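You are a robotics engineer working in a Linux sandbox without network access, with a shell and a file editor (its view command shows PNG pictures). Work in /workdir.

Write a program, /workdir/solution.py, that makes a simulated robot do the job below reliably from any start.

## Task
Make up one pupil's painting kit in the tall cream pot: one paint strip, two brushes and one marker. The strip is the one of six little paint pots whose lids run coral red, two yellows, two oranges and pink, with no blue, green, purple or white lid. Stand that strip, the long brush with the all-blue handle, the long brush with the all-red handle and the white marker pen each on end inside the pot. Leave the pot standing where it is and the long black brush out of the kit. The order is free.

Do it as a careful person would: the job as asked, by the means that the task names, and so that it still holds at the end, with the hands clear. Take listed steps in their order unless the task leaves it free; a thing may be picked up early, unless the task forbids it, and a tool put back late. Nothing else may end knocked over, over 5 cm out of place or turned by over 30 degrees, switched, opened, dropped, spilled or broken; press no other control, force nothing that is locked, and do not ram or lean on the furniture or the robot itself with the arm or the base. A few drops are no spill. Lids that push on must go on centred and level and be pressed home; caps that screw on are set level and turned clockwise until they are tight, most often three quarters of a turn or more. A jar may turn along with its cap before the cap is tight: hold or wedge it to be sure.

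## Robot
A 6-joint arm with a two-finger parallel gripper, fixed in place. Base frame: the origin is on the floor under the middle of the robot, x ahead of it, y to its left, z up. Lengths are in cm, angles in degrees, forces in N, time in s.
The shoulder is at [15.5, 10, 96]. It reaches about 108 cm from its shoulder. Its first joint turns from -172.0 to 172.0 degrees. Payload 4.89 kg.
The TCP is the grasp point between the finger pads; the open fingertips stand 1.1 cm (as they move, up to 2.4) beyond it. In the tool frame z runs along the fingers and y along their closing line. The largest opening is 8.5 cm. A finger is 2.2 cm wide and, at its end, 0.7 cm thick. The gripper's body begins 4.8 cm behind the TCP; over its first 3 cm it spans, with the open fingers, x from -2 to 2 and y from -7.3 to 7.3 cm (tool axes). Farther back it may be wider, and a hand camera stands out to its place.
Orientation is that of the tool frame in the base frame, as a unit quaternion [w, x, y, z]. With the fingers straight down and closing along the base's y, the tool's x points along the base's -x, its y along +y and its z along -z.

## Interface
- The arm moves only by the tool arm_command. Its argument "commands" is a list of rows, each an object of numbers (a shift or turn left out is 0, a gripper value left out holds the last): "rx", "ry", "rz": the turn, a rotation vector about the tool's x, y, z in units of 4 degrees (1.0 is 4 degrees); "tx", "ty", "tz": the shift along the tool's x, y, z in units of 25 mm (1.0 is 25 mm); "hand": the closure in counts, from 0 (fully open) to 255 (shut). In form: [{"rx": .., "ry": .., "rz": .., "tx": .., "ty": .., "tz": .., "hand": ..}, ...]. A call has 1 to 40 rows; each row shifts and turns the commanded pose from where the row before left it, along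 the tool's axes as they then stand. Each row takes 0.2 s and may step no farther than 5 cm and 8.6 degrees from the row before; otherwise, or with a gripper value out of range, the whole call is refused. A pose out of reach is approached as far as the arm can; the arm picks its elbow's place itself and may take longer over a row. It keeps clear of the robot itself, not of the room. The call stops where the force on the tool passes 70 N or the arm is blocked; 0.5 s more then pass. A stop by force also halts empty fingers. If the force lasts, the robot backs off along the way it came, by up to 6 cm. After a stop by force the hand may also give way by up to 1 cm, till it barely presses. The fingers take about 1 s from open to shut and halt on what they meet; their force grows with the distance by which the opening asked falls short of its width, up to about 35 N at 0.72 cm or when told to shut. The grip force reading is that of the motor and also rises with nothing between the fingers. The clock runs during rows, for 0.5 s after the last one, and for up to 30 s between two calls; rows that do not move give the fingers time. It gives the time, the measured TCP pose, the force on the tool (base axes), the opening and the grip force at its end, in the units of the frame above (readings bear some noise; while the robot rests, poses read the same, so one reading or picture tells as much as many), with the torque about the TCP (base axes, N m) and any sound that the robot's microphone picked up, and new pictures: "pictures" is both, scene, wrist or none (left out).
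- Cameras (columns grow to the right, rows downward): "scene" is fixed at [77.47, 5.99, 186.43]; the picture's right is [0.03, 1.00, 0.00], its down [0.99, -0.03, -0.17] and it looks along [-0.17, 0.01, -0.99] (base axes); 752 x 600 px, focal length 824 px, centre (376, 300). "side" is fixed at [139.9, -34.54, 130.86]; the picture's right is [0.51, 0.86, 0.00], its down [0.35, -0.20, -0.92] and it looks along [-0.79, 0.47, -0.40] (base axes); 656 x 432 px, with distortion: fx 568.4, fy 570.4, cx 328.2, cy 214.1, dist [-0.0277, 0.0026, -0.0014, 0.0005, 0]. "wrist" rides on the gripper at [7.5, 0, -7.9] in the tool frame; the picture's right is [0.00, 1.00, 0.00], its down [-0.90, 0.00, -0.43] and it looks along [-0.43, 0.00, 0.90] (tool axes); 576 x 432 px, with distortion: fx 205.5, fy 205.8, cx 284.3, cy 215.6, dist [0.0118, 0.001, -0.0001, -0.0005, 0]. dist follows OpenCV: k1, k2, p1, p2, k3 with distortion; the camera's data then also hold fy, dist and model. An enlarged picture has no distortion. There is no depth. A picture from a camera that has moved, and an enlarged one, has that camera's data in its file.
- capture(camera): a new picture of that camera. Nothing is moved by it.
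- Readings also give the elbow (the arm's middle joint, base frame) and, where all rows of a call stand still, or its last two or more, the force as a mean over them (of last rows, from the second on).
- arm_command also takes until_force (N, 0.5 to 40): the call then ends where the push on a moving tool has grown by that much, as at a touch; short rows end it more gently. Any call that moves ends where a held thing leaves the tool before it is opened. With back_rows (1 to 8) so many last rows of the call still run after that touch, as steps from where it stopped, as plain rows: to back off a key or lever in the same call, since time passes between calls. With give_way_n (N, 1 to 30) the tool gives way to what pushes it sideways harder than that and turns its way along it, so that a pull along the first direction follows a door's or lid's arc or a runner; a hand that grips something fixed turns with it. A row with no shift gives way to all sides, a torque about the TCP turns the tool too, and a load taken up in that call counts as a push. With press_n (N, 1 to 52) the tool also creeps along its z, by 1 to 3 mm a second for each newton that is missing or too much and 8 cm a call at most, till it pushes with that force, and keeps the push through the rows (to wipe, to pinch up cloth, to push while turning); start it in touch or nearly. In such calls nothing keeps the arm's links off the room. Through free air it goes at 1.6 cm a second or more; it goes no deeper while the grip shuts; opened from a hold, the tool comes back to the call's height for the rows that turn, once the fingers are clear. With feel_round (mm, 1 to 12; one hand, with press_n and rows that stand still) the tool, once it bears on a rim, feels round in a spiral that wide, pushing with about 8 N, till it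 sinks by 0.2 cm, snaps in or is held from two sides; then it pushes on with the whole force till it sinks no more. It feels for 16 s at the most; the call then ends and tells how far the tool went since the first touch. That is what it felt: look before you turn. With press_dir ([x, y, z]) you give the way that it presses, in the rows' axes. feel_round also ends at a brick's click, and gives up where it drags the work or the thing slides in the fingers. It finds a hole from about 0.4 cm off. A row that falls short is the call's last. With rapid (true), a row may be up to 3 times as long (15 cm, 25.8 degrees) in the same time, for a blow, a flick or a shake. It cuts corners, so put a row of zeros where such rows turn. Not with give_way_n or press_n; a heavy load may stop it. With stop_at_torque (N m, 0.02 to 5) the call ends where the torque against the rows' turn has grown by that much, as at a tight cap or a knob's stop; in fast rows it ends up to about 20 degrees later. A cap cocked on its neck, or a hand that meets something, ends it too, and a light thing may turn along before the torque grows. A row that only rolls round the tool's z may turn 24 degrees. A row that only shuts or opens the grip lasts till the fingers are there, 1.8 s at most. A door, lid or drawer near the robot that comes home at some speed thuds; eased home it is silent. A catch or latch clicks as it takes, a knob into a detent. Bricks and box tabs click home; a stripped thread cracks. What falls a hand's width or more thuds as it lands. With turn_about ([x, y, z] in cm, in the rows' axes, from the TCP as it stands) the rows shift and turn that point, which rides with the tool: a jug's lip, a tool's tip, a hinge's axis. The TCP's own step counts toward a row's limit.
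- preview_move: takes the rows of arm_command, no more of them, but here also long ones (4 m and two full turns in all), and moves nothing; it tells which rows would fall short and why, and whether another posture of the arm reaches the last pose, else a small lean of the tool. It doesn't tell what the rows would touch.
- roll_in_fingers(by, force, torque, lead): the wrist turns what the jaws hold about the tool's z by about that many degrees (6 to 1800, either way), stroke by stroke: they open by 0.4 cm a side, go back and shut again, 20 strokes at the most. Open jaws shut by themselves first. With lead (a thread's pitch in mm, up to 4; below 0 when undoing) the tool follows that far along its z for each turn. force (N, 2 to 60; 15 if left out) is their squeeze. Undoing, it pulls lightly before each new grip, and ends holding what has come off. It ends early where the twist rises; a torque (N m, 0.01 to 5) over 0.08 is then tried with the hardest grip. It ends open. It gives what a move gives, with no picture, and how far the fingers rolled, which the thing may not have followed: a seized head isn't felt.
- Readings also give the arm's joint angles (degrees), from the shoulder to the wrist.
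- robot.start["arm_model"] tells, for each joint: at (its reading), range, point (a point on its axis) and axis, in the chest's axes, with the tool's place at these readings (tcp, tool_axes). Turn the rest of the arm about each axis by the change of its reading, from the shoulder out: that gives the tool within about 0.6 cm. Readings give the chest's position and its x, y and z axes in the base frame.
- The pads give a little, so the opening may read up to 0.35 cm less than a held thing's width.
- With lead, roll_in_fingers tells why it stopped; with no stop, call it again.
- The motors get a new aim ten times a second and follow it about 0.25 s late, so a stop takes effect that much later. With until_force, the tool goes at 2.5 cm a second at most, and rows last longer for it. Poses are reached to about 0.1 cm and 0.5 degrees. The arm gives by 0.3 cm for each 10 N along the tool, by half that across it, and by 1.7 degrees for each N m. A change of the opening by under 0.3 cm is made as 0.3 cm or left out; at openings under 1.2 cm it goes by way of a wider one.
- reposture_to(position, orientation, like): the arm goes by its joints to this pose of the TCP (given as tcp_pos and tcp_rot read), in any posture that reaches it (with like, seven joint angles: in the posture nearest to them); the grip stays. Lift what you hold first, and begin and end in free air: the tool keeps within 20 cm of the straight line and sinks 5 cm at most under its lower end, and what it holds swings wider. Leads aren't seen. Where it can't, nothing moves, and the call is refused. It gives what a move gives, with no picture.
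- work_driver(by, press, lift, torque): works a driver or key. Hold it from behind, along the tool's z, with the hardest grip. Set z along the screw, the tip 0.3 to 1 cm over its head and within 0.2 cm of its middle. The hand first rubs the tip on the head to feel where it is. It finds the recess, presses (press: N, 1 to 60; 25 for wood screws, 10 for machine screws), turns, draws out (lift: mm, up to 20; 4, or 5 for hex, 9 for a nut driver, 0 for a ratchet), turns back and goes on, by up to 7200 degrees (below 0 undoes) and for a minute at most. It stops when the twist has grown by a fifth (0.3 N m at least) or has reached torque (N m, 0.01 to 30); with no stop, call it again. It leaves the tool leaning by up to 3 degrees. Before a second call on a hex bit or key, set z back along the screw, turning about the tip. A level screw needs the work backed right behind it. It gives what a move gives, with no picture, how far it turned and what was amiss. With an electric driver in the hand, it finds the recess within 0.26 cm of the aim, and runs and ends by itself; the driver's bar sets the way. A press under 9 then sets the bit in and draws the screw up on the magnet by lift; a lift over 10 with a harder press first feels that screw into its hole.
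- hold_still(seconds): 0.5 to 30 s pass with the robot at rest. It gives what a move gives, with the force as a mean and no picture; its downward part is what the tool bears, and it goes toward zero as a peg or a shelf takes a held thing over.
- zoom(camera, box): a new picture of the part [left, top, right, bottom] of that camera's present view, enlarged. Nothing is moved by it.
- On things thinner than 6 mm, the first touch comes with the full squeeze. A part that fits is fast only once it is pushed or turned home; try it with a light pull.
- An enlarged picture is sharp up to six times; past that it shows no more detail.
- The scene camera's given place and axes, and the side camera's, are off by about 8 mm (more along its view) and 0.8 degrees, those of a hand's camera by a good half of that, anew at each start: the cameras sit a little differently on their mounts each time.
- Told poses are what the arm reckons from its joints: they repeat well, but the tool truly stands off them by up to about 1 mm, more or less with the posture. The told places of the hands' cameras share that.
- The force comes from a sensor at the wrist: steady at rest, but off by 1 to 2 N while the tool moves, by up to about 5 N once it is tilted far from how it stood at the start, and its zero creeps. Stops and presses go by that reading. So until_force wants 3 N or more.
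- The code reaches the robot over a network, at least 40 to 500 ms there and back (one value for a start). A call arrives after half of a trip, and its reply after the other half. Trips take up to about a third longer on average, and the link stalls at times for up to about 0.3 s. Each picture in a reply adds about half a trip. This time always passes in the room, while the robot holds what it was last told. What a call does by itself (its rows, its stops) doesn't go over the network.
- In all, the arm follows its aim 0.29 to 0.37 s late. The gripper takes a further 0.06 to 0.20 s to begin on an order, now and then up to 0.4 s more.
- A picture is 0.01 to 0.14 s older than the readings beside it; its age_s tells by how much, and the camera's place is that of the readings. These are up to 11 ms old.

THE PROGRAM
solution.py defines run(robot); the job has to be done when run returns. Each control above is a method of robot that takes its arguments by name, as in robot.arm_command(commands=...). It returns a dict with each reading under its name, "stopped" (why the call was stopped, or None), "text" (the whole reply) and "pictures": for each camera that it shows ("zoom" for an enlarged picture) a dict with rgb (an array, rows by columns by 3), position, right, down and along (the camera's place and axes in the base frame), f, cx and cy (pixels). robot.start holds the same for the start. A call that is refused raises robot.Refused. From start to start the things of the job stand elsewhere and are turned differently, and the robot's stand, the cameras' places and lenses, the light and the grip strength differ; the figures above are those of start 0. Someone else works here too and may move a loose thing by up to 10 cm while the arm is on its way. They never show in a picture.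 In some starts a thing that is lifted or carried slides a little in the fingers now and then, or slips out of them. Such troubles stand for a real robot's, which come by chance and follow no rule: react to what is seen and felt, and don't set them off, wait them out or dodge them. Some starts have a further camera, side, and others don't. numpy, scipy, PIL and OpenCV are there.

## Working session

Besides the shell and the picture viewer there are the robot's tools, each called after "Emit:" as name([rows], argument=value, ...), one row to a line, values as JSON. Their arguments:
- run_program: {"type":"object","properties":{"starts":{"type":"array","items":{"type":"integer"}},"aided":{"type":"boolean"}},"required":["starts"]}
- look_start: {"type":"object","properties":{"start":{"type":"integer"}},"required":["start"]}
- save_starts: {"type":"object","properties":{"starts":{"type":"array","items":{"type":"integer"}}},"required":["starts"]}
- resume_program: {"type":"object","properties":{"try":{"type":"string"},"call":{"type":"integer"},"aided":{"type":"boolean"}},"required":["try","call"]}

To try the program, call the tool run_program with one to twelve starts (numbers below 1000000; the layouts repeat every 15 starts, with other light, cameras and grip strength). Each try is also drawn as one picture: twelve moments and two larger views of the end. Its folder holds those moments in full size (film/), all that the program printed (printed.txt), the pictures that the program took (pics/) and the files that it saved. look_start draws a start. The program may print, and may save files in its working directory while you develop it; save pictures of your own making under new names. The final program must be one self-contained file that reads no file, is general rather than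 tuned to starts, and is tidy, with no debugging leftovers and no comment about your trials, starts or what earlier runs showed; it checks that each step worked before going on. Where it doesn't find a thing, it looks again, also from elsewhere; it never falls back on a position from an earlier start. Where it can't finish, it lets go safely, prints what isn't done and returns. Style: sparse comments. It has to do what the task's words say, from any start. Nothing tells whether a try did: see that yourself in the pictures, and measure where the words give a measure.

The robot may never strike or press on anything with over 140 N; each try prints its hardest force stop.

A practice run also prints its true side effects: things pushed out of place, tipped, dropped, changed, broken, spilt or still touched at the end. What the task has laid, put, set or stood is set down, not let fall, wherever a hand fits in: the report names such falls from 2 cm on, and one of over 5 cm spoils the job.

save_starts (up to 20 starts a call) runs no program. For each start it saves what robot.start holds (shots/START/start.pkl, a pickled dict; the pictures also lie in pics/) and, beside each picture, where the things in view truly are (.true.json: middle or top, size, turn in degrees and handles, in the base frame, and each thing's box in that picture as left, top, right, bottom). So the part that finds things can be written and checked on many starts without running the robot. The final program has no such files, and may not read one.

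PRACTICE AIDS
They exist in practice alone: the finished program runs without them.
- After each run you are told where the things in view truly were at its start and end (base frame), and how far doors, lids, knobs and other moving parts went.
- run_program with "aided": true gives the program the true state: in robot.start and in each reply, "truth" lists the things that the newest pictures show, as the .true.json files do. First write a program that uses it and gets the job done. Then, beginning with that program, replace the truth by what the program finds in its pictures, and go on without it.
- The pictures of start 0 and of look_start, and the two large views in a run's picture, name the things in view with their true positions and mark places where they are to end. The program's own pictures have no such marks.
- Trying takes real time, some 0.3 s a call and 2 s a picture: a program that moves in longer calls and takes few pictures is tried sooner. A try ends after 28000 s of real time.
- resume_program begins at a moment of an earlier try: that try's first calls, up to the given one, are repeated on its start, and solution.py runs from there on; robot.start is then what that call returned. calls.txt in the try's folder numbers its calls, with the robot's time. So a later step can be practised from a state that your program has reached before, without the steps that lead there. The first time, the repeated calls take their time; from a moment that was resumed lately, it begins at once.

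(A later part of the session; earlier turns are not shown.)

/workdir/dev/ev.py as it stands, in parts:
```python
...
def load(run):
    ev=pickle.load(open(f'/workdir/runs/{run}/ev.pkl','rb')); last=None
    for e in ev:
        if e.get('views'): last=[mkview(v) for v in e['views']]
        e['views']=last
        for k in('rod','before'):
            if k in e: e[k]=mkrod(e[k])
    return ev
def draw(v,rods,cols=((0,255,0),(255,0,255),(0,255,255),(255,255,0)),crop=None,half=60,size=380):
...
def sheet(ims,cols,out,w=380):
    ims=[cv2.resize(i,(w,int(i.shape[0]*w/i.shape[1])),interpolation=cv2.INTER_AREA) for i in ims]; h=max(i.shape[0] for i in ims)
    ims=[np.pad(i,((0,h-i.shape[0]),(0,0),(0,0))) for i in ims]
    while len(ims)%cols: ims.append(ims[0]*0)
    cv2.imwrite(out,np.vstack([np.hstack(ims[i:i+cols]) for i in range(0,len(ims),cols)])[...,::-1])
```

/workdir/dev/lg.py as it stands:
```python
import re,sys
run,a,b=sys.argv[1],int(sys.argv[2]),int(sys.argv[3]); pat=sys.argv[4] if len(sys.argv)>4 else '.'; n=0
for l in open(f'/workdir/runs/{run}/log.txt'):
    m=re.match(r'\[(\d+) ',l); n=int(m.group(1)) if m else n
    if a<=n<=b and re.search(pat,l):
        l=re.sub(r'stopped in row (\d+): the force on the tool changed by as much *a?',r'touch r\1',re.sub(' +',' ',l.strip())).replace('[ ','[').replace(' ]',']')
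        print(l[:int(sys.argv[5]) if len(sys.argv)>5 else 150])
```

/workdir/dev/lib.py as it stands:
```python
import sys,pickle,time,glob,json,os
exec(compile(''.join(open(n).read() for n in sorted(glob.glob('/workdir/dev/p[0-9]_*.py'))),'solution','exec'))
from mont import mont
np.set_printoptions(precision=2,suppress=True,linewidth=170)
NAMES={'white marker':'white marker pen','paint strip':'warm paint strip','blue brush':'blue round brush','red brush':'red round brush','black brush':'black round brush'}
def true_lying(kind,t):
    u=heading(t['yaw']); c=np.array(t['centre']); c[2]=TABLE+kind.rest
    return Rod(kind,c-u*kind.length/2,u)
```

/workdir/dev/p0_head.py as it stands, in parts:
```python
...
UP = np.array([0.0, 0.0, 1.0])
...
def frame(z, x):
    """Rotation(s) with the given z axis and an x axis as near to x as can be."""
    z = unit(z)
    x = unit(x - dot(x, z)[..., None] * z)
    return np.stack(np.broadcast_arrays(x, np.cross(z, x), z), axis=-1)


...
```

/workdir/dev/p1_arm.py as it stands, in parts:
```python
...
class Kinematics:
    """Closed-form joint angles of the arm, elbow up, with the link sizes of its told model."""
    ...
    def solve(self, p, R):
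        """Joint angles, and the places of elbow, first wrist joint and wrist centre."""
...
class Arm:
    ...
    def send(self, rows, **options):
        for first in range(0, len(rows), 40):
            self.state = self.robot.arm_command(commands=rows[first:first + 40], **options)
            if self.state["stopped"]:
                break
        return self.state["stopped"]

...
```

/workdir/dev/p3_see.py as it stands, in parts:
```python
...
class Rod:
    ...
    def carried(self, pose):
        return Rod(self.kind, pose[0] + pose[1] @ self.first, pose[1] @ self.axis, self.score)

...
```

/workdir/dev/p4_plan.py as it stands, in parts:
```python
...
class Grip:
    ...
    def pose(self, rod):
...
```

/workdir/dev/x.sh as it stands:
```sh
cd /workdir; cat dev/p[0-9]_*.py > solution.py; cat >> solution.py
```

```bash
cd /workdir/dev; python3 - <<'E'
from ev import *
ev=load('007_start3'); kin=Kinematics(pickle.load(open('../shots/3/start.pkl','rb')))
for e in ev:
    if e['what']=='hand' and 186<e['n']<272:
        p,R=e['pose']; print(e['n'],p,R[:,2],kin.solve(p,R)[0].round())
E
cd ..; sh dev/x.sh <<'E'

np.set_printoptions(precision=2,suppress=True,linewidth=200)
def run(robot):
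    arm=Arm(robot); print(robot.start['text'][:900])
    p,R=arm.pose
    q=(np.array([72.,4,108]),frame(np.array([-.29,-.92,-.25]),-UP))
    rows=arm.rows(arm.pose,q,2); print(len(rows),arm.kin.solve(*q)[0])
    print(robot.preview_move(commands=rows)['text'])
    o=robot.arm_command(commands=rows); print({k:v for k,v in o.items() if k not in('text','truth','pictures')}); print(o['text'][:900])
E
```

```text
188 [84.46 29.73 89.38] [-0.01 -0.   -1.  ] [ 12.  54.  47. 100.  90. -27.]
190 [ 59.49  14.   122.14] [-0.22 -0.83 -0.51] [ 19.  30.  48.  34. 136. -88.]
192 [ 58.8   12.22 119.22] [-0.25 -0.95 -0.18] [  20.   36.   50.   14.  144. -102.]
196 [ 58.79  12.22 119.22] [-0.25 -0.95 -0.18] [  20.   36.   50.   14.  144. -102.]
198 [ 48.5   -8.03 133.9 ] [-0.47 -0.34 -0.81] [-14.  13.  46.  34. 117. -97.]
202 [ 56.07  -2.94 120.92] [-0.45 -0.59 -0.66] [ -2.  19.  62.  48. 127. -15.]
204 [ 63.65   2.26 107.83] [-0.38 -0.82 -0.42] [  7.  34.  64.  49. 140.  68.]
206 [70.47  6.82 96.13] [-0.3  -0.94 -0.18] [ 12.  55.  50.  35. 148. 143.]
208 [ 72.97   7.   107.52] [-0.26 -0.96 -0.11] [ 13.  60.  27.  10. 151. 166.]
210 [ 68.37   8.65 110.49] [-0.12 -0.52 -0.84] [  7.  26.  66.  80. 120. -67.]
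212 [ 67.37   9.13 110.51] [-0.22 -0.97 -0.1 ] [  16.   49.   44.   14.  151. -125.]
216 [ 67.37   9.13 110.51] [-0.22 -0.97 -0.1 ] [  16.   49.   44.   14.  151. -125.]
218 [ 67.37   9.13 110.51] [-0.22 -0.97 -0.1 ] [  16.   49.   44.   14.  151. -125.]
222 [ 67.37   9.13 110.51] [-0.22 -0.97 -0.1 ] [  16.   49.   44.   14.  151. -125.]
224 [ 67.37   9.13 110.51] [-0.22 -0.97 -0.1 ] [  16.   49.   44.   14.  151. -125.]
226 [ 67.37   9.13 110.51] [-0.22 -0.97 -0.1 ] [  16.   49.   44.   14.  151. -125.]
228 [ 67.37   9.13 110.51] [-0.22 -0.97 -0.1 ] [  16.   49.   44.   14.  151. -125.]
230 [ 67.37   9.13 110.51] [-0.22 -0.97 -0.1 ] [  16.   49.   44.   14.  151. -125.]
232 [ 67.37   9.13 110.51] [-0.22 -0.97 -0.1 ] [  16.   49.   44.   14.  151. -125.]
234 [ 67.37   9.13 110.51] [-0.22 -0.97 -0.1 ] [  16.   49.   44.   14.  151. -125.]
236 [ 67.37   9.13 110.51] [-0.22 -0.97 -0.1 ] [  16.   49.   44.   14.  151. -125.]
240 [ 67.37   9.13 110.51] [-0.22 -0.97 -0.1 ] [  16.   49.   44.   14.  151. -125.]
242 [ 67.37   9.13 110.51] [-0.22 -0.97 -0.1 ] [  16.   49.   44.   14.  151. -125.]
246 [ 67.37   9.13 110.51] [-0.22 -0.97 -0.1 ] [  16.   49.   44.   14.  151. -125.]
248 [ 67.37   9.13 110.51] [-0.22 -0.97 -0.1 ] [  16.   49.   44.   14.  151. -125.]
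250 [ 67.37   9.13 110.51] [-0.22 -0.97 -0.1 ] [  16.   49.   44.   14.  151. -125.]
252 [ 67.37   9.13 110.51] [-0.22 -0.97 -0.1 ] [  16.   49.   44.   14.  151. -125.]
254 [ 67.37   9.13 110.51] [-0.22 -0.97 -0.1 ] [  16.   49.   44.   14.  151. -125.]
256 [ 67.37   9.13 110.51] [-0.22 -0.97 -0.1 ] [  16.   49.   44.   14.  151. -125.]
258 [ 67.37   9.13 110.51] [-0.22 -0.97 -0.1 ] [  16.   49.   44.   14.  151. -125.]
260 [ 67.37   9.13 110.51] [-0.22 -0.97 -0.1 ] [  16.   49.   44.   14.  151. -125.]
264 [ 67.37   9.13 110.51] [-0.22 -0.97 -0.1 ] [  16.   49.   44.   14.  151. -125.]
268 [70.16 11.42 95.03] [-0.02 -0.99  0.13] [  18.   66.   42.   -4.  159. -149.]
270 [70.74 11.91 91.91] [ 0.02 -0.98  0.18] [  19.   72.   37.  -11.  160. -154.]
```

Emit:
resume_program(try="007_start3", call=215)

```text
start 3: the program ran to its end; ended at 520 s after 2 calls; force stops 0; side effects: brush red is still touched; picture: runs/009_start3/film.png
truly, at the start (base frame, cm): warm paint strip middle [65.3, -15.6, 75.8], turned -137.0 degrees; brush pot middle [70.0, 6.5, 80.0], turned 163.0 degrees; blue round brush middle [78.1, 31.5, 75.5], turned -130.0 degrees; red round brush middle [80.9, 26.7, 75.5], turned 39.0 degrees; white marker pen middle [79.6, -16.4, 75.7], turned -135.0 degrees; pink paint lid middle [60.0, -20.4, 76.7], turned to -0.0 degrees (shut 0.0, open 150.0); orange paint lid middle [62.1, -18.4, 76.7], turned to -0.0 degrees (shut 0.0, open 150.0); amber paint lid middle [64.2, -16.5, 76.7], turned to -0.0 degrees (shut 0.0, open 150.0); yellow paint lid middle [66.3, -14.6, 76.7], turned to -0.0 degrees (shut 0.0, open 150.0); lemon paint lid middle [68.3, -12.7, 76.7], turned to -0.0 degrees (shut 0.0, open 150.0); coral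 paint lid middle [70.4, -10.8, 76.7], turned to -0.0 degrees (shut 0.0, open 150.0)
truly, at the end (base frame, cm): warm paint strip middle [69.6, 7.7, 83.4], turned -91.0 degrees; brush pot middle [70.5, 6.4, 80.0], turned 161.0 degrees; blue round brush middle [71.3, 3.9, 85.0], turned -93.0 degrees; red round brush middle [71.1, 6.5, 108.4], turned 169.0 degrees; white marker pen middle [71.4, 8.4, 82.6], turned 13.0 degrees; coral paint lid middle [70.6, 10.3, 89.9], turned to 0.0 degrees (shut 0.0, open 150.0); lemon paint lid middle [70.5, 9.3, 87.3], turned to 0.0 degrees (shut 0.0, open 150.0); yellow paint lid middle [70.5, 8.3, 84.7], turned to 0.0 degrees (shut 0.0, open 150.0); amber paint lid middle [70.5, 7.3, 82.0], turned to 0.0 degrees (shut 0.0, open 150.0); orange paint lid middle [70.5, 6.2, 79.4], turned to 0.0 degrees (shut 0.0, open 150.0); pink paint lid middle [70.5, 5.2, 76.7], turned to -0.0 degrees (shut 0.0, open 150.0); leaf canvas block middle [83.4, 11.3, 75.8], turned -47.0 degrees; sponge middle [53.7, 28.3, 76.6]; green jar lid middle [92.6, -10.6, 80.6], turned 0.0 degrees; black round brush middle [72.1, 37.0, 75.5], turned -130.0 degrees
truly, parts that move: pink paint lid turns from 0 (shut) to 150 (open) degrees: -0 at the start, -0 to -0 on the way, -0 at the end; orange paint lid turns from 0 (shut) to 150 (open) degrees: -0 at the start, -0 to -0 on the way, 0 at the end; amber paint lid turns from 0 (shut) to 150 (open) degrees: -0 at the start, -0 to -0 on the way, 0 at the end; yellow paint lid turns from 0 (shut) to 150 (open) degrees: -0 at the start, -0 to -0 on the way, 0 at the end; lemon paint lid turns from 0 (shut) to 150 (open) degrees: -0 at the start, -0 to 0.2 on the way, 0 at the end; coral paint lid turns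 from 0 (shut) to 150 (open) degrees: -0 at the start, -0 to -0 on the way, 0 at the end; ink pad lid turns from 0 (shut) to 175 (open) degrees: 175 at the start, 175 to 175 on the way, 175 at the end
clock: 519.3
tcp_pos: [67.33, 9.13, 110.5]
tcp_rot: [0.634, 0.737, 0.077, -0.218]
ft_force: [3.5, 1.4, -1.2]
torque: [-0.17, -0.11, -0.4]
width: 0.97
grasp_force: 30.6
joint angles: [15.6, 48.6, 0.0, 43.4, 13.8, 150.8, -125.3]
elbow: [36.5, 9.31, 124.12]
out of reach, approached as far as the arm can: row 1 (row 1: the arm would meet the robot's body; short by 2.0 cm and 0.0 degrees)
joints allow a turn about the tool's z of: [0.0, -50.0]
chest position: [0.01, -0.0, 96.0]
chest axes: [[1.0, 0.0, 0.0], [0.0, 1.0, 0.0], [0.0, 0.0, 1.0]]
38 [  9.89  49.6   41.51  30.51 149.26 154.16]
would fall short: row 1, 2, 3, 4, 5, 6, 7, 8, 9, 10, 11, 12, 13, 14, 15, 16, 17, 18, 19, 20, 21, 22, 23, 24, 25, 26, 27, 28, 29, 30, 31, 32, 33, 34, 35, 36, 37, 38 (row 1: the arm would meet the robot's body; short by 0.2 cm and 8.0 degrees; another posture of the arm reaches the last pose)
{'stopped': None, 'clock': 520.3, 'tcp_pos': [67.33, 9.13, 110.5], 'tcp_rot': [0.634, 0.737, 0.077, -0.218], 'ft_force': [3.4, 1.4, -1.1], 'torque': [-0.15, -0.11, -0.37], 'width': 0.97, 'grasp_force': 31.1, 'joint angles': [15.6, 48.6, 0.0, 43.4, 13.8, 150.8, -125.3], 'elbow': [36.5, 9.31, 124.12], 'out of reach, approached as far as the arm can': "row 1 (row 1: the arm would meet the robot's body; short by 0.2 cm and 8.0 degrees)", "joints allow a turn about the tool's z of": [0.0, -50.0], 'chest position': [0.01, -0.0, 96.0], 'chest axes': [[1.0, 0.0, 0.0], [0.0, 1.0, 0.0], [0.0, 0.0, 1.0]]}
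clock: 520.3
tcp_pos: [67.33, 9.13, 110.5]
tcp_rot: [0.634, 0.737, 0.077, -0.218]
ft_force: [3.4, 1.4, -1.1]
torque: [-0.15, -0.11, -0.37]
width: 0.97
grasp_force: 31.1
joint angles: [15.6, 48.6, 0.0, 43.4, 13.8, 150.8, -125.3]
elbow: [36.5, 9.31, 124.12]
out of reach, approached as far as the arm can: row 1 (row 1: the arm would meet the robot's body; short by 0.2 cm and 8.0 degrees)
joints allow a turn about the tool's z of: [0.0, -50.0]
chest position: [0.01, -0.0, 96.0]
chest axes: [[1.0, 0.0, 0.0], [0.0, 1.0, 0.0], [0.0, 0.0, 1.0]]
```

```bash
cd /workdir; sh dev/x.sh <<'E'

import re,pickle
np.set_printoptions(precision=2,suppress=True,linewidth=200)
def run(robot):
    arm=Arm(robot); m=robot.start['arm_model']; J=[0,1,3,4,5,6]
    at=np.array(m['at'])[J]; pt=np.array(m['point'])[J]; ax=np.array(m['axis'])[J]
    def fk(q):
        p=np.array(m['tcp'],float); R=arm0R
        for i in range(5,-1,-1):
            T=Rotation.from_rotvec(ax[i]*(q[i]-at[i]),degrees=True).as_matrix(); p=pt[i]+T@(p-pt[i]); R=T@R
        return p+robot.start['chest position'],R
    arm0R=arm.pose[1]
    def rows(qs):
        P=[fk(q) for q in qs]; out=[]
        for (p0,R0),(p1,R1) in zip(P,P[1:]):
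            out.append(dict(zip(("tx","ty","tz","rx","ry","rz"),np.r_[R0.T@(p1-p0)/2.5,Rotation.from_matrix(R0.T@R1).as_rotvec(degrees=True)/4].tolist())))
        return out
    q0=at.copy(); q1=np.array([-20,15,50,90,90,0.])
    arm.send(rows(np.linspace(q0,q1,30))); print(arm.state['joint angles'])
    res={}
    for hand in (255,0):
      arm.send([{'hand':hand}])
      for q4 in ((-30,0,20,40,60,90,120,160,200,230,255) if hand else (20,200)):
        line=''
        for q6 in (-170,-150,-125,-90,-60,-30,0,30,60,90,125,150,170):
            a=q1.copy(); a[3]=q4; a[5]=q6; qs=list(np.linspace(q1,a,15))
            for q5 in range(120,170,2): b=a.copy(); b[4]=q5; qs.append(b)
            t=robot.preview_move(commands=rows(qs))['text']
            k=re.search(r'short: row (\d+)',t); r=int(k.group(1)) if k else None
            v=170 if r is None else (0 if r<15 else 120+2*(r-15)); res[hand,q4,q6]=(v,t); line+=f'{v:4d}'+('b' if 'body' in t else ' ')
        print(hand,f'{q4:4d}',line)
    arm.send([{'hand':255}])
    for q4 in (-30,20,90,160,230):
        line=''
        for q6 in (-170,-90,0,90,170):
            a=q1.copy(); a[3]=q4; a[5]=q6; qs=list(np.linspace(q1,a,15))
            for q5 in range(60,10,-2): b=a.copy(); b[4]=q5; qs.append(b)
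            t=robot.preview_move(commands=rows(qs))['text']
            k=re.search(r'short: row (\d+)',t); r=int(k.group(1)) if k else None
            v=10 if r is None else (0 if r<15 else 60-2*(r-15)); line+=f'{v:4d}'+('b' if 'body' in t else ' ')
        print('low',f'{q4:4d}',line)
    pickle.dump(res,open('res.pkl','wb'))
E
```

```text
(no output)
```

Emit:
run_program(starts=[0], aided=true)

```text
start 0: the program ran to its end; ended at 81 s after 198 calls; force stops 0; side effects: none; picture: runs/010_start0/film.png
truly, at the start (base frame, cm): warm paint strip middle [64.1, -19.0, 75.8], turned -65.0 degrees; brush pot middle [66.7, 13.4, 80.0], turned 99.0 degrees; blue round brush middle [85.2, 31.5, 75.5], turned -130.0 degrees; red round brush middle [82.2, 34.2, 75.5], turned -130.0 degrees; white marker pen middle [74.0, -11.1, 75.7], turned -118.0 degrees; lemon paint lid middle [62.3, -15.2, 76.7], turned to -0.0 degrees (shut 0.0, open 150.0); yellow paint lid middle [63.5, -17.8, 76.7], turned to -0.0 degrees (shut 0.0, open 150.0); coral paint lid middle [61.1, -12.6, 76.7], turned to -0.0 degrees (shut 0.0, open 150.0); amber paint lid middle [64.7, -20.3, 76.7], turned to -0.0 degrees (shut 0.0, open 150.0); orange paint lid middle [65.9, -22.9, 76.7], turned to -0.0 degrees (shut 0.0, open 150.0); pink paint lid middle [67.1, -25.5, 76.7], turned to -0.0 degrees (shut 0.0, open 150.0)
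truly, at the end (base frame, cm): warm paint strip middle [64.1, -19.0, 75.8], turned -65.0 degrees; brush pot middle [66.7, 13.4, 80.0], turned 99.0 degrees; blue round brush middle [85.2, 31.5, 75.5], turned -130.0 degrees; red round brush middle [82.2, 34.2, 75.5], turned -130.0 degrees; white marker pen middle [74.0, -11.1, 75.7], turned -118.0 degrees
truly, parts that move: lemon paint lid turns from 0 (shut) to 150 (open) degrees: -0 at the start, -0 to -0 on the way, -0 at the end; yellow paint lid turns from 0 (shut) to 150 (open) degrees: -0 at the start, -0 to -0 on the way, -0 at the end; coral paint lid turns from 0 (shut) to 150 (open) degrees: -0 at the start, -0 to -0 on the way, -0 at the end; amber paint lid turns from 0 (shut) to 150 (open) degrees: -0 at the start, -0 to -0 on the way, -0 at the end; orange paint lid turns from 0 (shut) to 150 (open) degrees: -0 at the start, -0 to -0 on the way, -0 at the end; pink paint lid turns from 0 (shut) to 150 (open) degrees: -0 at the start, -0 to -0 on the way, -0 at the end
[-19.9, 15.0, 0.0, 49.9, 89.8, 90.0, 0.1]
255  -30  120b 120b 120b 120b 120b 120b 120b 120b 120b 120b 120b 120b 120b
255    0  170  170  136b 126b 140b 170  170  170  126b 126b 152b 170  170 
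255   20  170  170  170  170  170  170  170  170  170  170  170  170  170 
255   40  170  170  170  170  170  170  170  170  170  170  170  170  170 
255   60  170  170  170  170  170  170  170  170  170  170  170  170  170 
255   90  170  170  168b 168b 170  170  170  170  168b 168b 170  170  170 
255  120  170  170  166b 166b 170  170  170  170  166b 166b 170  170  170 
255  160  170  170  170  168b 170  170  170  170  170  168b 170  170  170 
255  200  170  170  170  170  170  170  170  170  170  170  170  170  170 
255  230  166b 164b 164b 168b 170  170  168b 164b 164b 168b 170  170  170 
255  255  154b 154b 156b 160b 162b 160b 156b 154b 156b 160b 162b 160b 158b
0   20  170  164b 140b 142b 158b 170  170  162b 140b 142b 162b 170  170 
0  200  170  160b 152b 154b 170  170  170  160b 152b 154b 170  170  170 
low  -30   10   10   10   10   10 
low   20   10   10   10   10   10 
low   90   10   10   10   10   10 
low  160   10   10   10   10   10 
low  230   10   10   10   10   10
```

```bash
cd /workdir/dev; python3 lg.py 007_start6 84 150 'place|stand' 190; python3 - <<'E'
from ev import *
ims=[]
for run in ('007_start1','007_start2','007_start3','007_start4','007_start5','007_start6'):
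    ev=load(run); ns=sorted({e['n'] for e in ev if e['what']=='stand'})
    sel=[]
    for n in ns:
        es=[x for x in ev if x['what']=='stand' and x['n']==n]
        k=len([x for x in es if x['before'] is not None])
        if k not in [s[0] for s in sel]: sel.append((k,es))
    row=[draw(es[0]['views'][0],[x['rod'] for x in es if x['before'] is not None],crop=es[0]['pot'],half=62,size=310) for k,es in sel if k]
    es=sel[-1][1]; row.append(draw(es[0]['views'][3],[],crop=es[0]['pot'],half=75,size=310))
    while len(row)<5: row.append(row[0]*0)
    ims+=row[:5]
sheet(ims,5,'../v/a.png',310)
E
```

```text
[105 238s] stand white marker mid [69.6 2.09 83.31] az -123 el 85 low 76.3 sc 0.38 | err [0.1 -0.71 0.71] yaw -104.0 tilt 101 z [75.6, 89.6]
[105 238s] stand paint strip mid [69.82 3.74 83.74] az 178 el 74 low 75.9 sc 0.11 | err [0.92 -1.06 0.04] yaw -148.0 tilt 95 z [75.5, 91.9]
[124 302s] place cost 1.08 foot [-0.9 1.5] axis [0. 0.03 1.] toolz [-0.25 -0.94 -0.25] q [14. 54. 58. 50. 148. 157.] clear [1.72 3.5] free 1.01 z 90.83
[130 317s] place cost 1.33 foot [-0.6 0.9] axis [0.06 0.13 0.99] toolz [0.81 -0.51 -0.28] q [10. 45. 117. 230. 130. 7.] clear [1.03 2.27] free 1.03 z 91.45
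[142 348s] place cost 0.71 foot [-2.1 -0.3] axis [0.12 0.22 0.97] toolz [0.79 -0.54 -0.28] q [11. 45. 117. 229. 133. 2.] clear [0.97 2.84] free 0.85 z 91.13
[146 351s] place cost 0.76 foot [-2.1 -0.3] axis [0.12 0.22 0.97] toolz [0.8 -0.54 -0.26] q [11. 47. 117. 233. 133. 0.] clear [0.93 2.99] free 0.85 z 90.58
```

View /workdir/v/a.png

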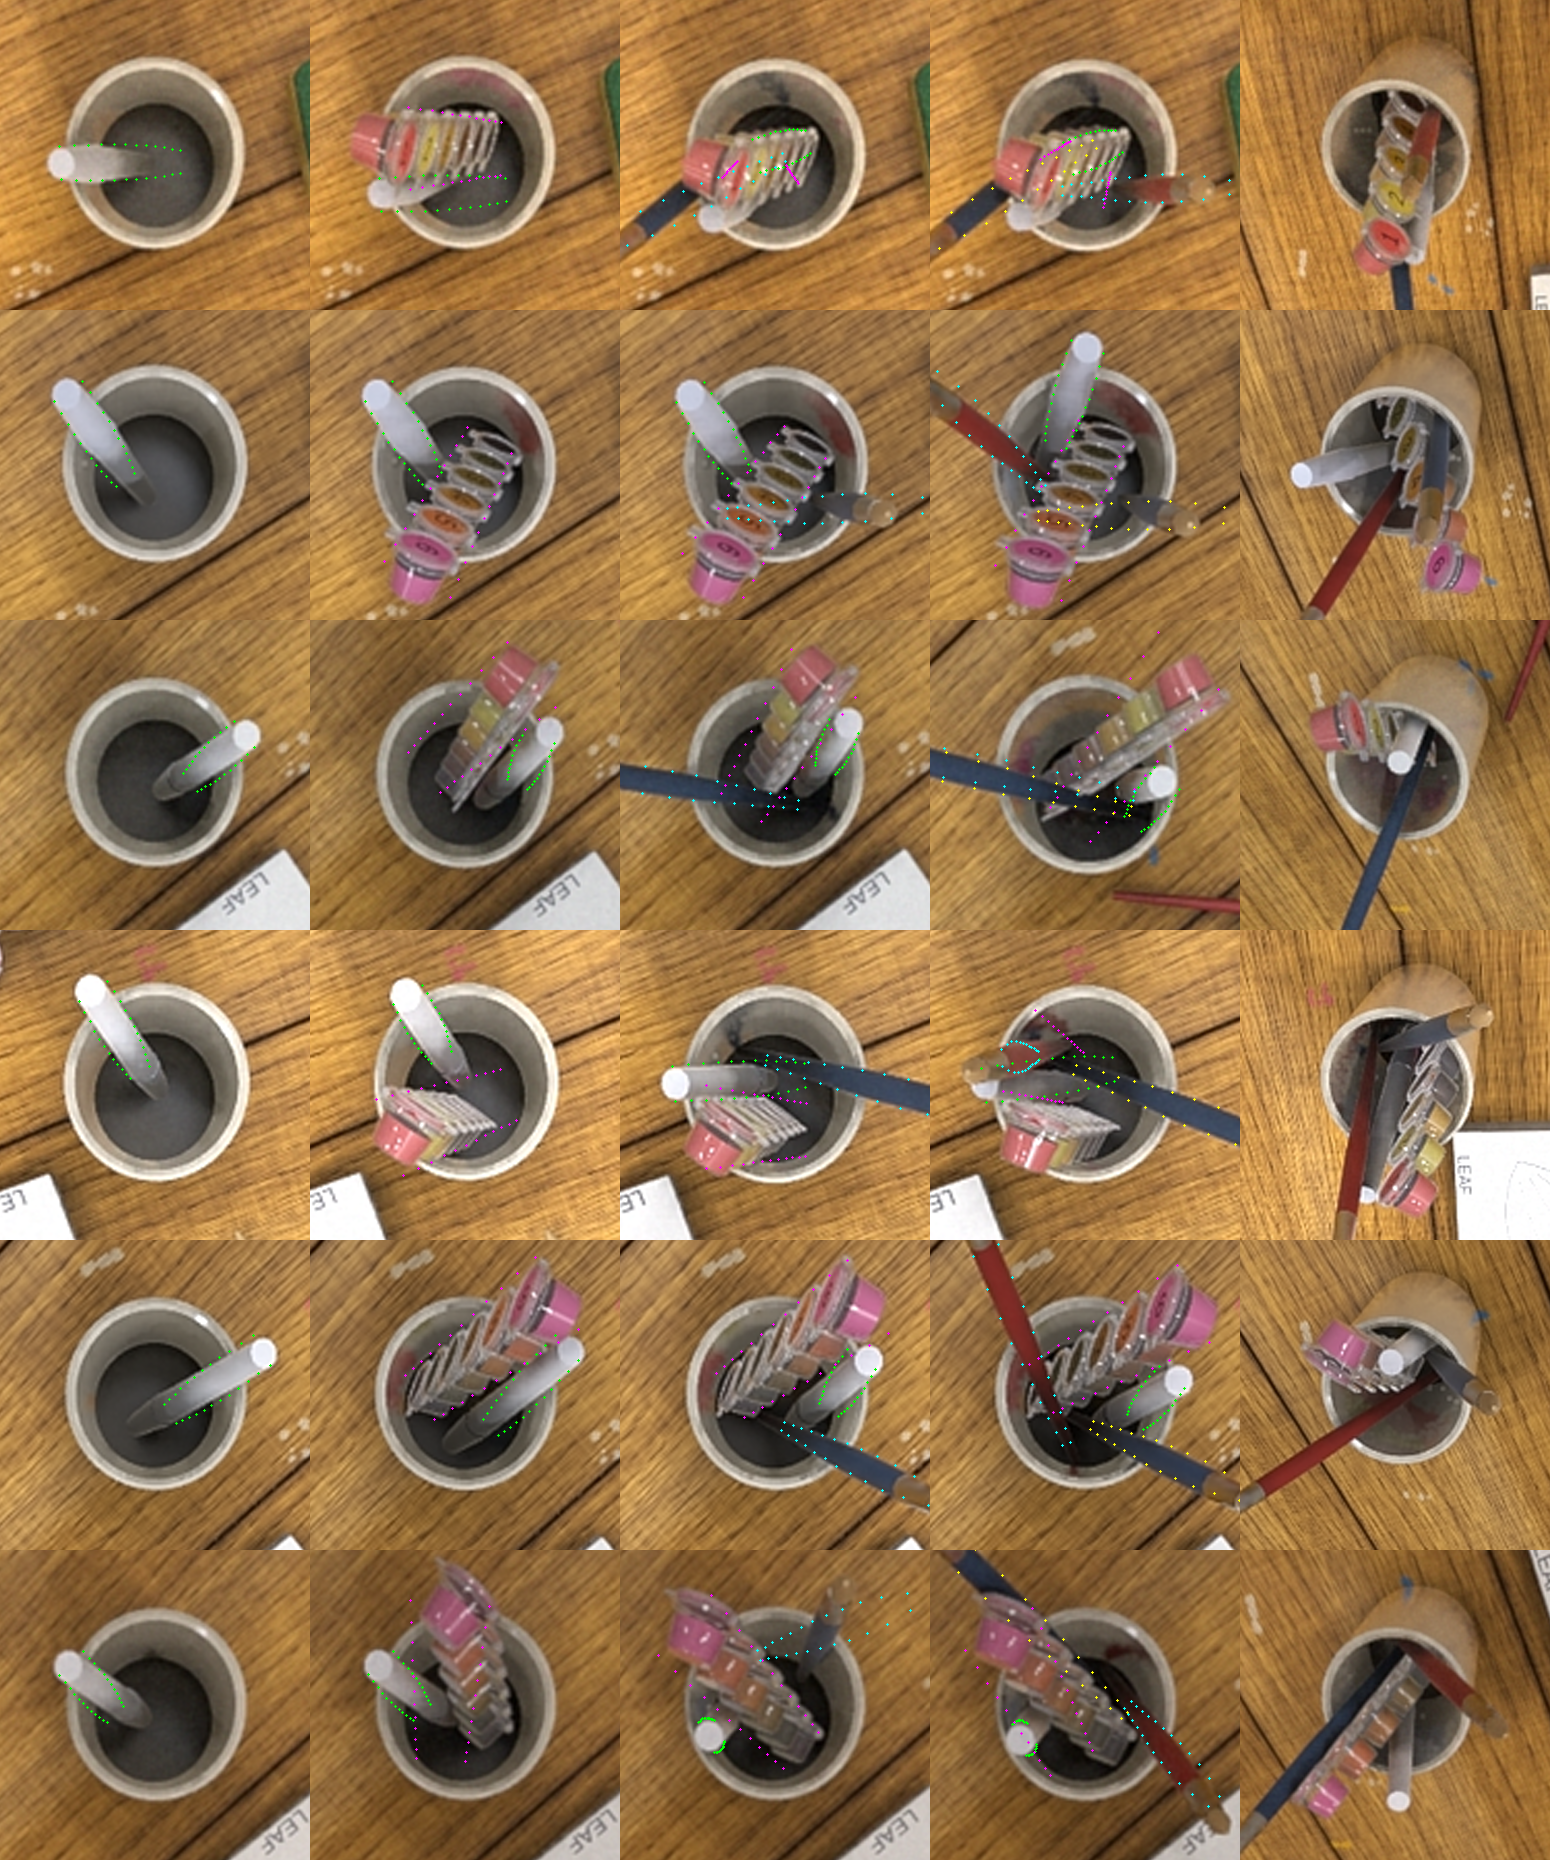

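```bash
cd /workdir/dev; python3 - <<'E'
from ev import *
ims=[]
for run,k in (('007_start1',0),('007_start2',0),('007_start3',0),('007_start4',0),('007_start5',0),('007_start5',1),('007_start3',1),('007_start6',2)):
    e=[e for e in load(run) if e['what']=='held'][k]
    rods=[e['rod'].carried(e['pose']),e['before'].carried(e['pose'])]
    ims+=[draw(e['views'][0],rods,crop=rods[1].middle,half=170),draw(e['views'][1],rods,crop=rods[1].middle,half=200)]
sheet(ims,4,'../v/a.png',380)
E
```

```text
(no output)
```

View /workdir/v/a.png

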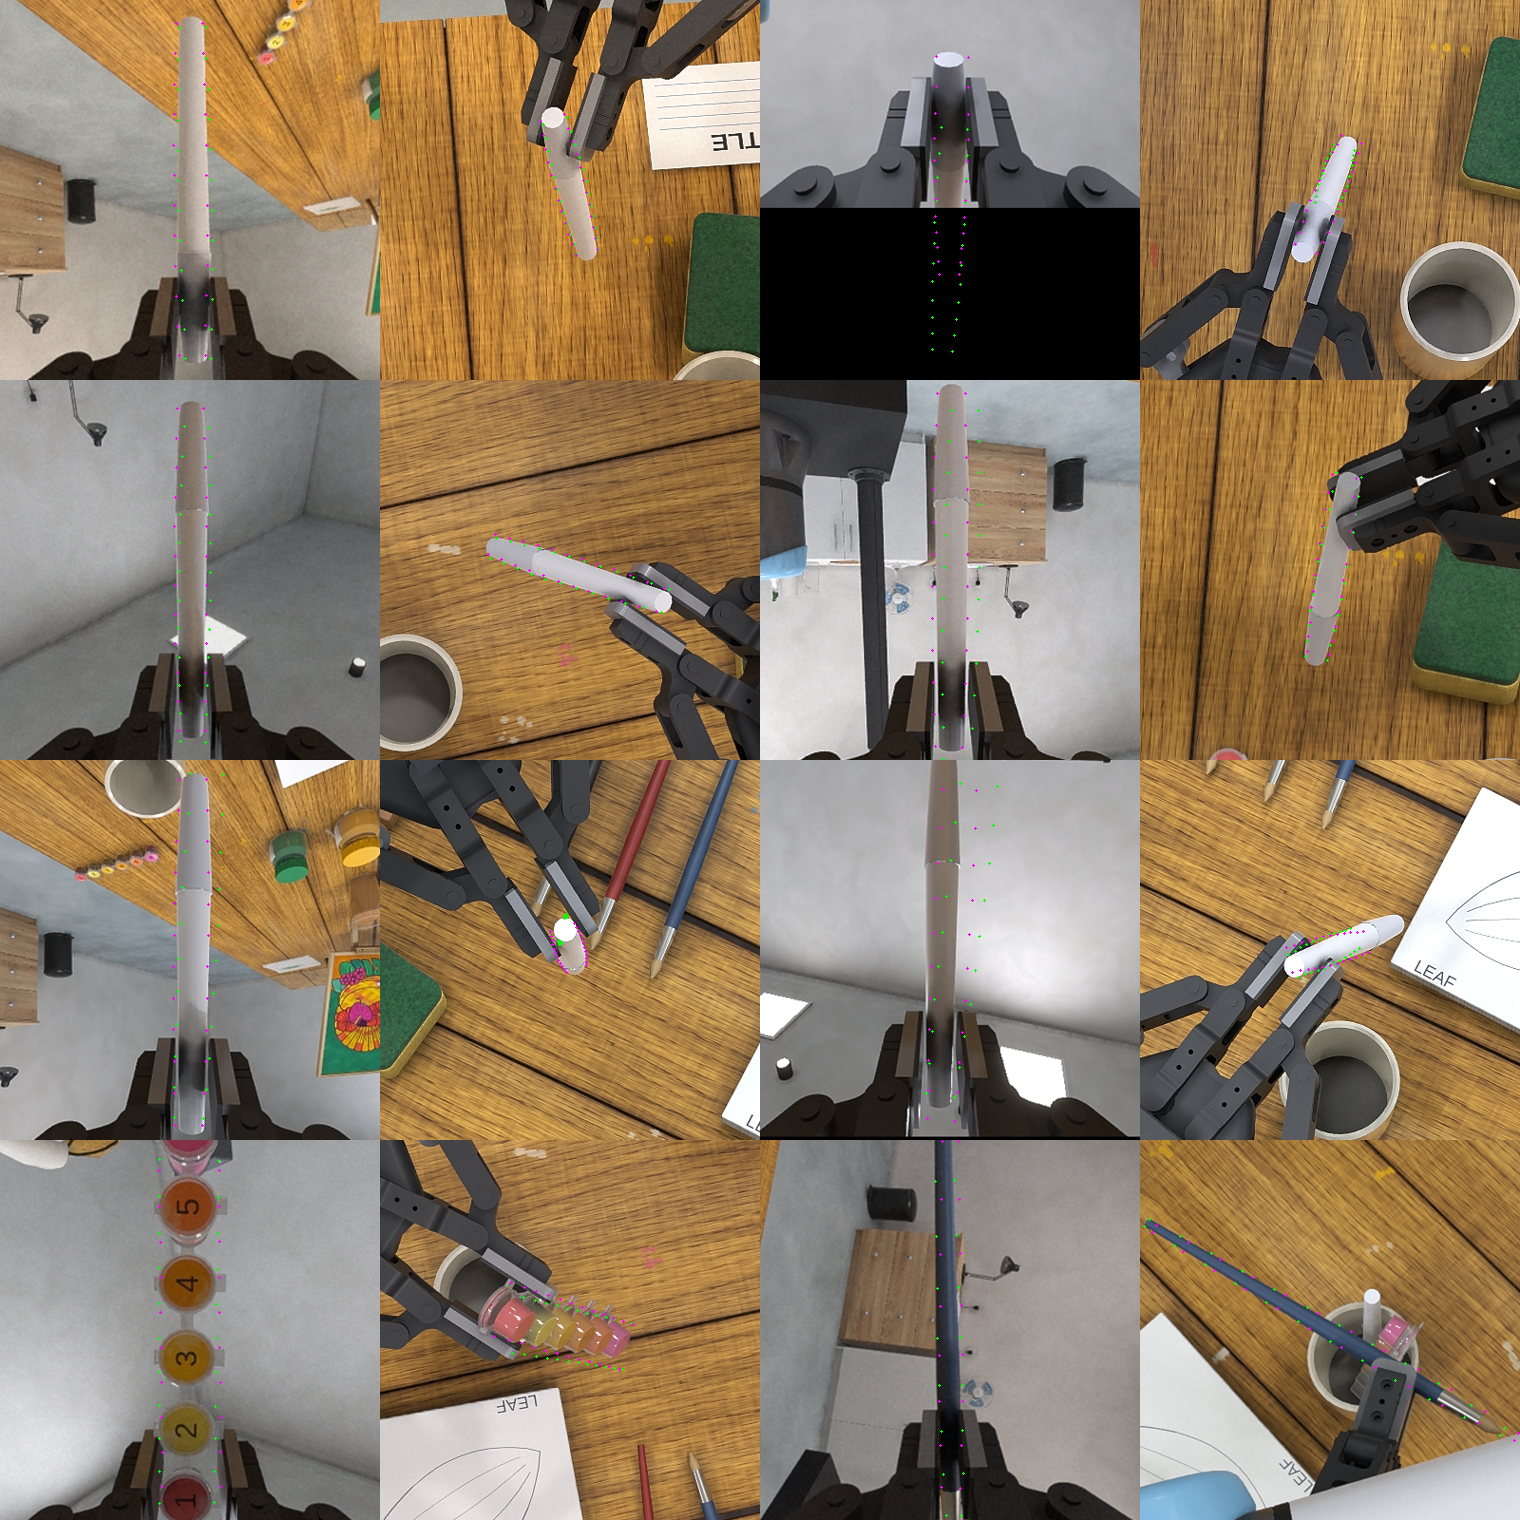

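```bash
cd /workdir/dev; python3 lg.py 007_start3 170 187 'lying wrist red|near' 150;  python3 lg.py 007_start4 150 165 'lying wrist red|near' 150; python3 lg.py 007_start1 118 134 'lying wrist blue|near' 150; python3 - <<'E'
from ev import *
ims=[]
for run,k in (('007_start3',-1),('007_start4',-1),('007_start1',-3),('007_start5',1),('007_start2',1),('007_start6',3)):
    es=[e for e in load(run) if e['what']=='near']
    for e in (es[k-1],es[k]): ims.append(draw(e['views'][0],[e['rod'],e['before']]))
sheet(ims,4,'../v/a.png',380)
E
```

```text
[176 420s] lying wrist red brush mid [80.97 26.89 75.3] az 39 el 1 low 75.2 sc 0.62 | err [0.07 0.19 -0.2] yaw 39.0 tilt 1 z [74.8, 76.1]
[179 436s] near red brush mid [81.03 26.93 75.27] az 39 el 1 low 75.1 sc 0.73 | err [0.13 0.23 -0.23] yaw 39.0 tilt 1 z [74.8, 76.1] gap 0.1
[181 438s] near red brush mid [81.79 27.53 75.23] az 39 el 1 low 75.1 sc 0.73 | err [0.89 0.83 -0.27] yaw 39.0 tilt 1 z [74.8, 76.1] gap 0.97
[154 365s] lying wrist red brush mid [89.46 -2.53 75.43] az 18 el 0 low 75.4 sc 0.65 | err [0.36 -0.03 -0.07] yaw 18.0 tilt 1 z [74.8, 76.1]
[157 383s] near red brush mid [89.43 -2.51 75.45] az 18 el 0 low 75.4 sc 0.78 | err [0.33 -0.01 -0.05] yaw 18.0 tilt 1 z [74.8, 76.1] gap 0.04
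[159 386s] near red brush mid [90.4 -2.24 75.44] az 18 el 0 low 75.4 sc 0.75 | err [1.3 0.26 -0.06] yaw 18.0 tilt 1 z [74.8, 76.1] gap 1.01
[122 311s] lying wrist blue brush mid [81.01 33.42 75.29] az -135 el 1 low 75.2 sc 0.51 | err [0.01 -0.08 -0.21] yaw -135.0 tilt 1 z [74.8, 76.1]
[125 337s] near blue brush mid [80.85 33.35 75.3] az -136 el 1 low 75.2 sc 0.84 | err [-0.15 -0.15 -0.2] yaw -135.0 tilt 1 z [74.8, 76.1] gap 0.19
[127 341s] near blue brush mid [80.66 33.18 75.29] az -136 el 1 low 75.2 sc 0.87 | err [-0.34 -0.32 -0.21] yaw -135.0 tilt 1 z [74.8, 76.1] gap 0.25
```

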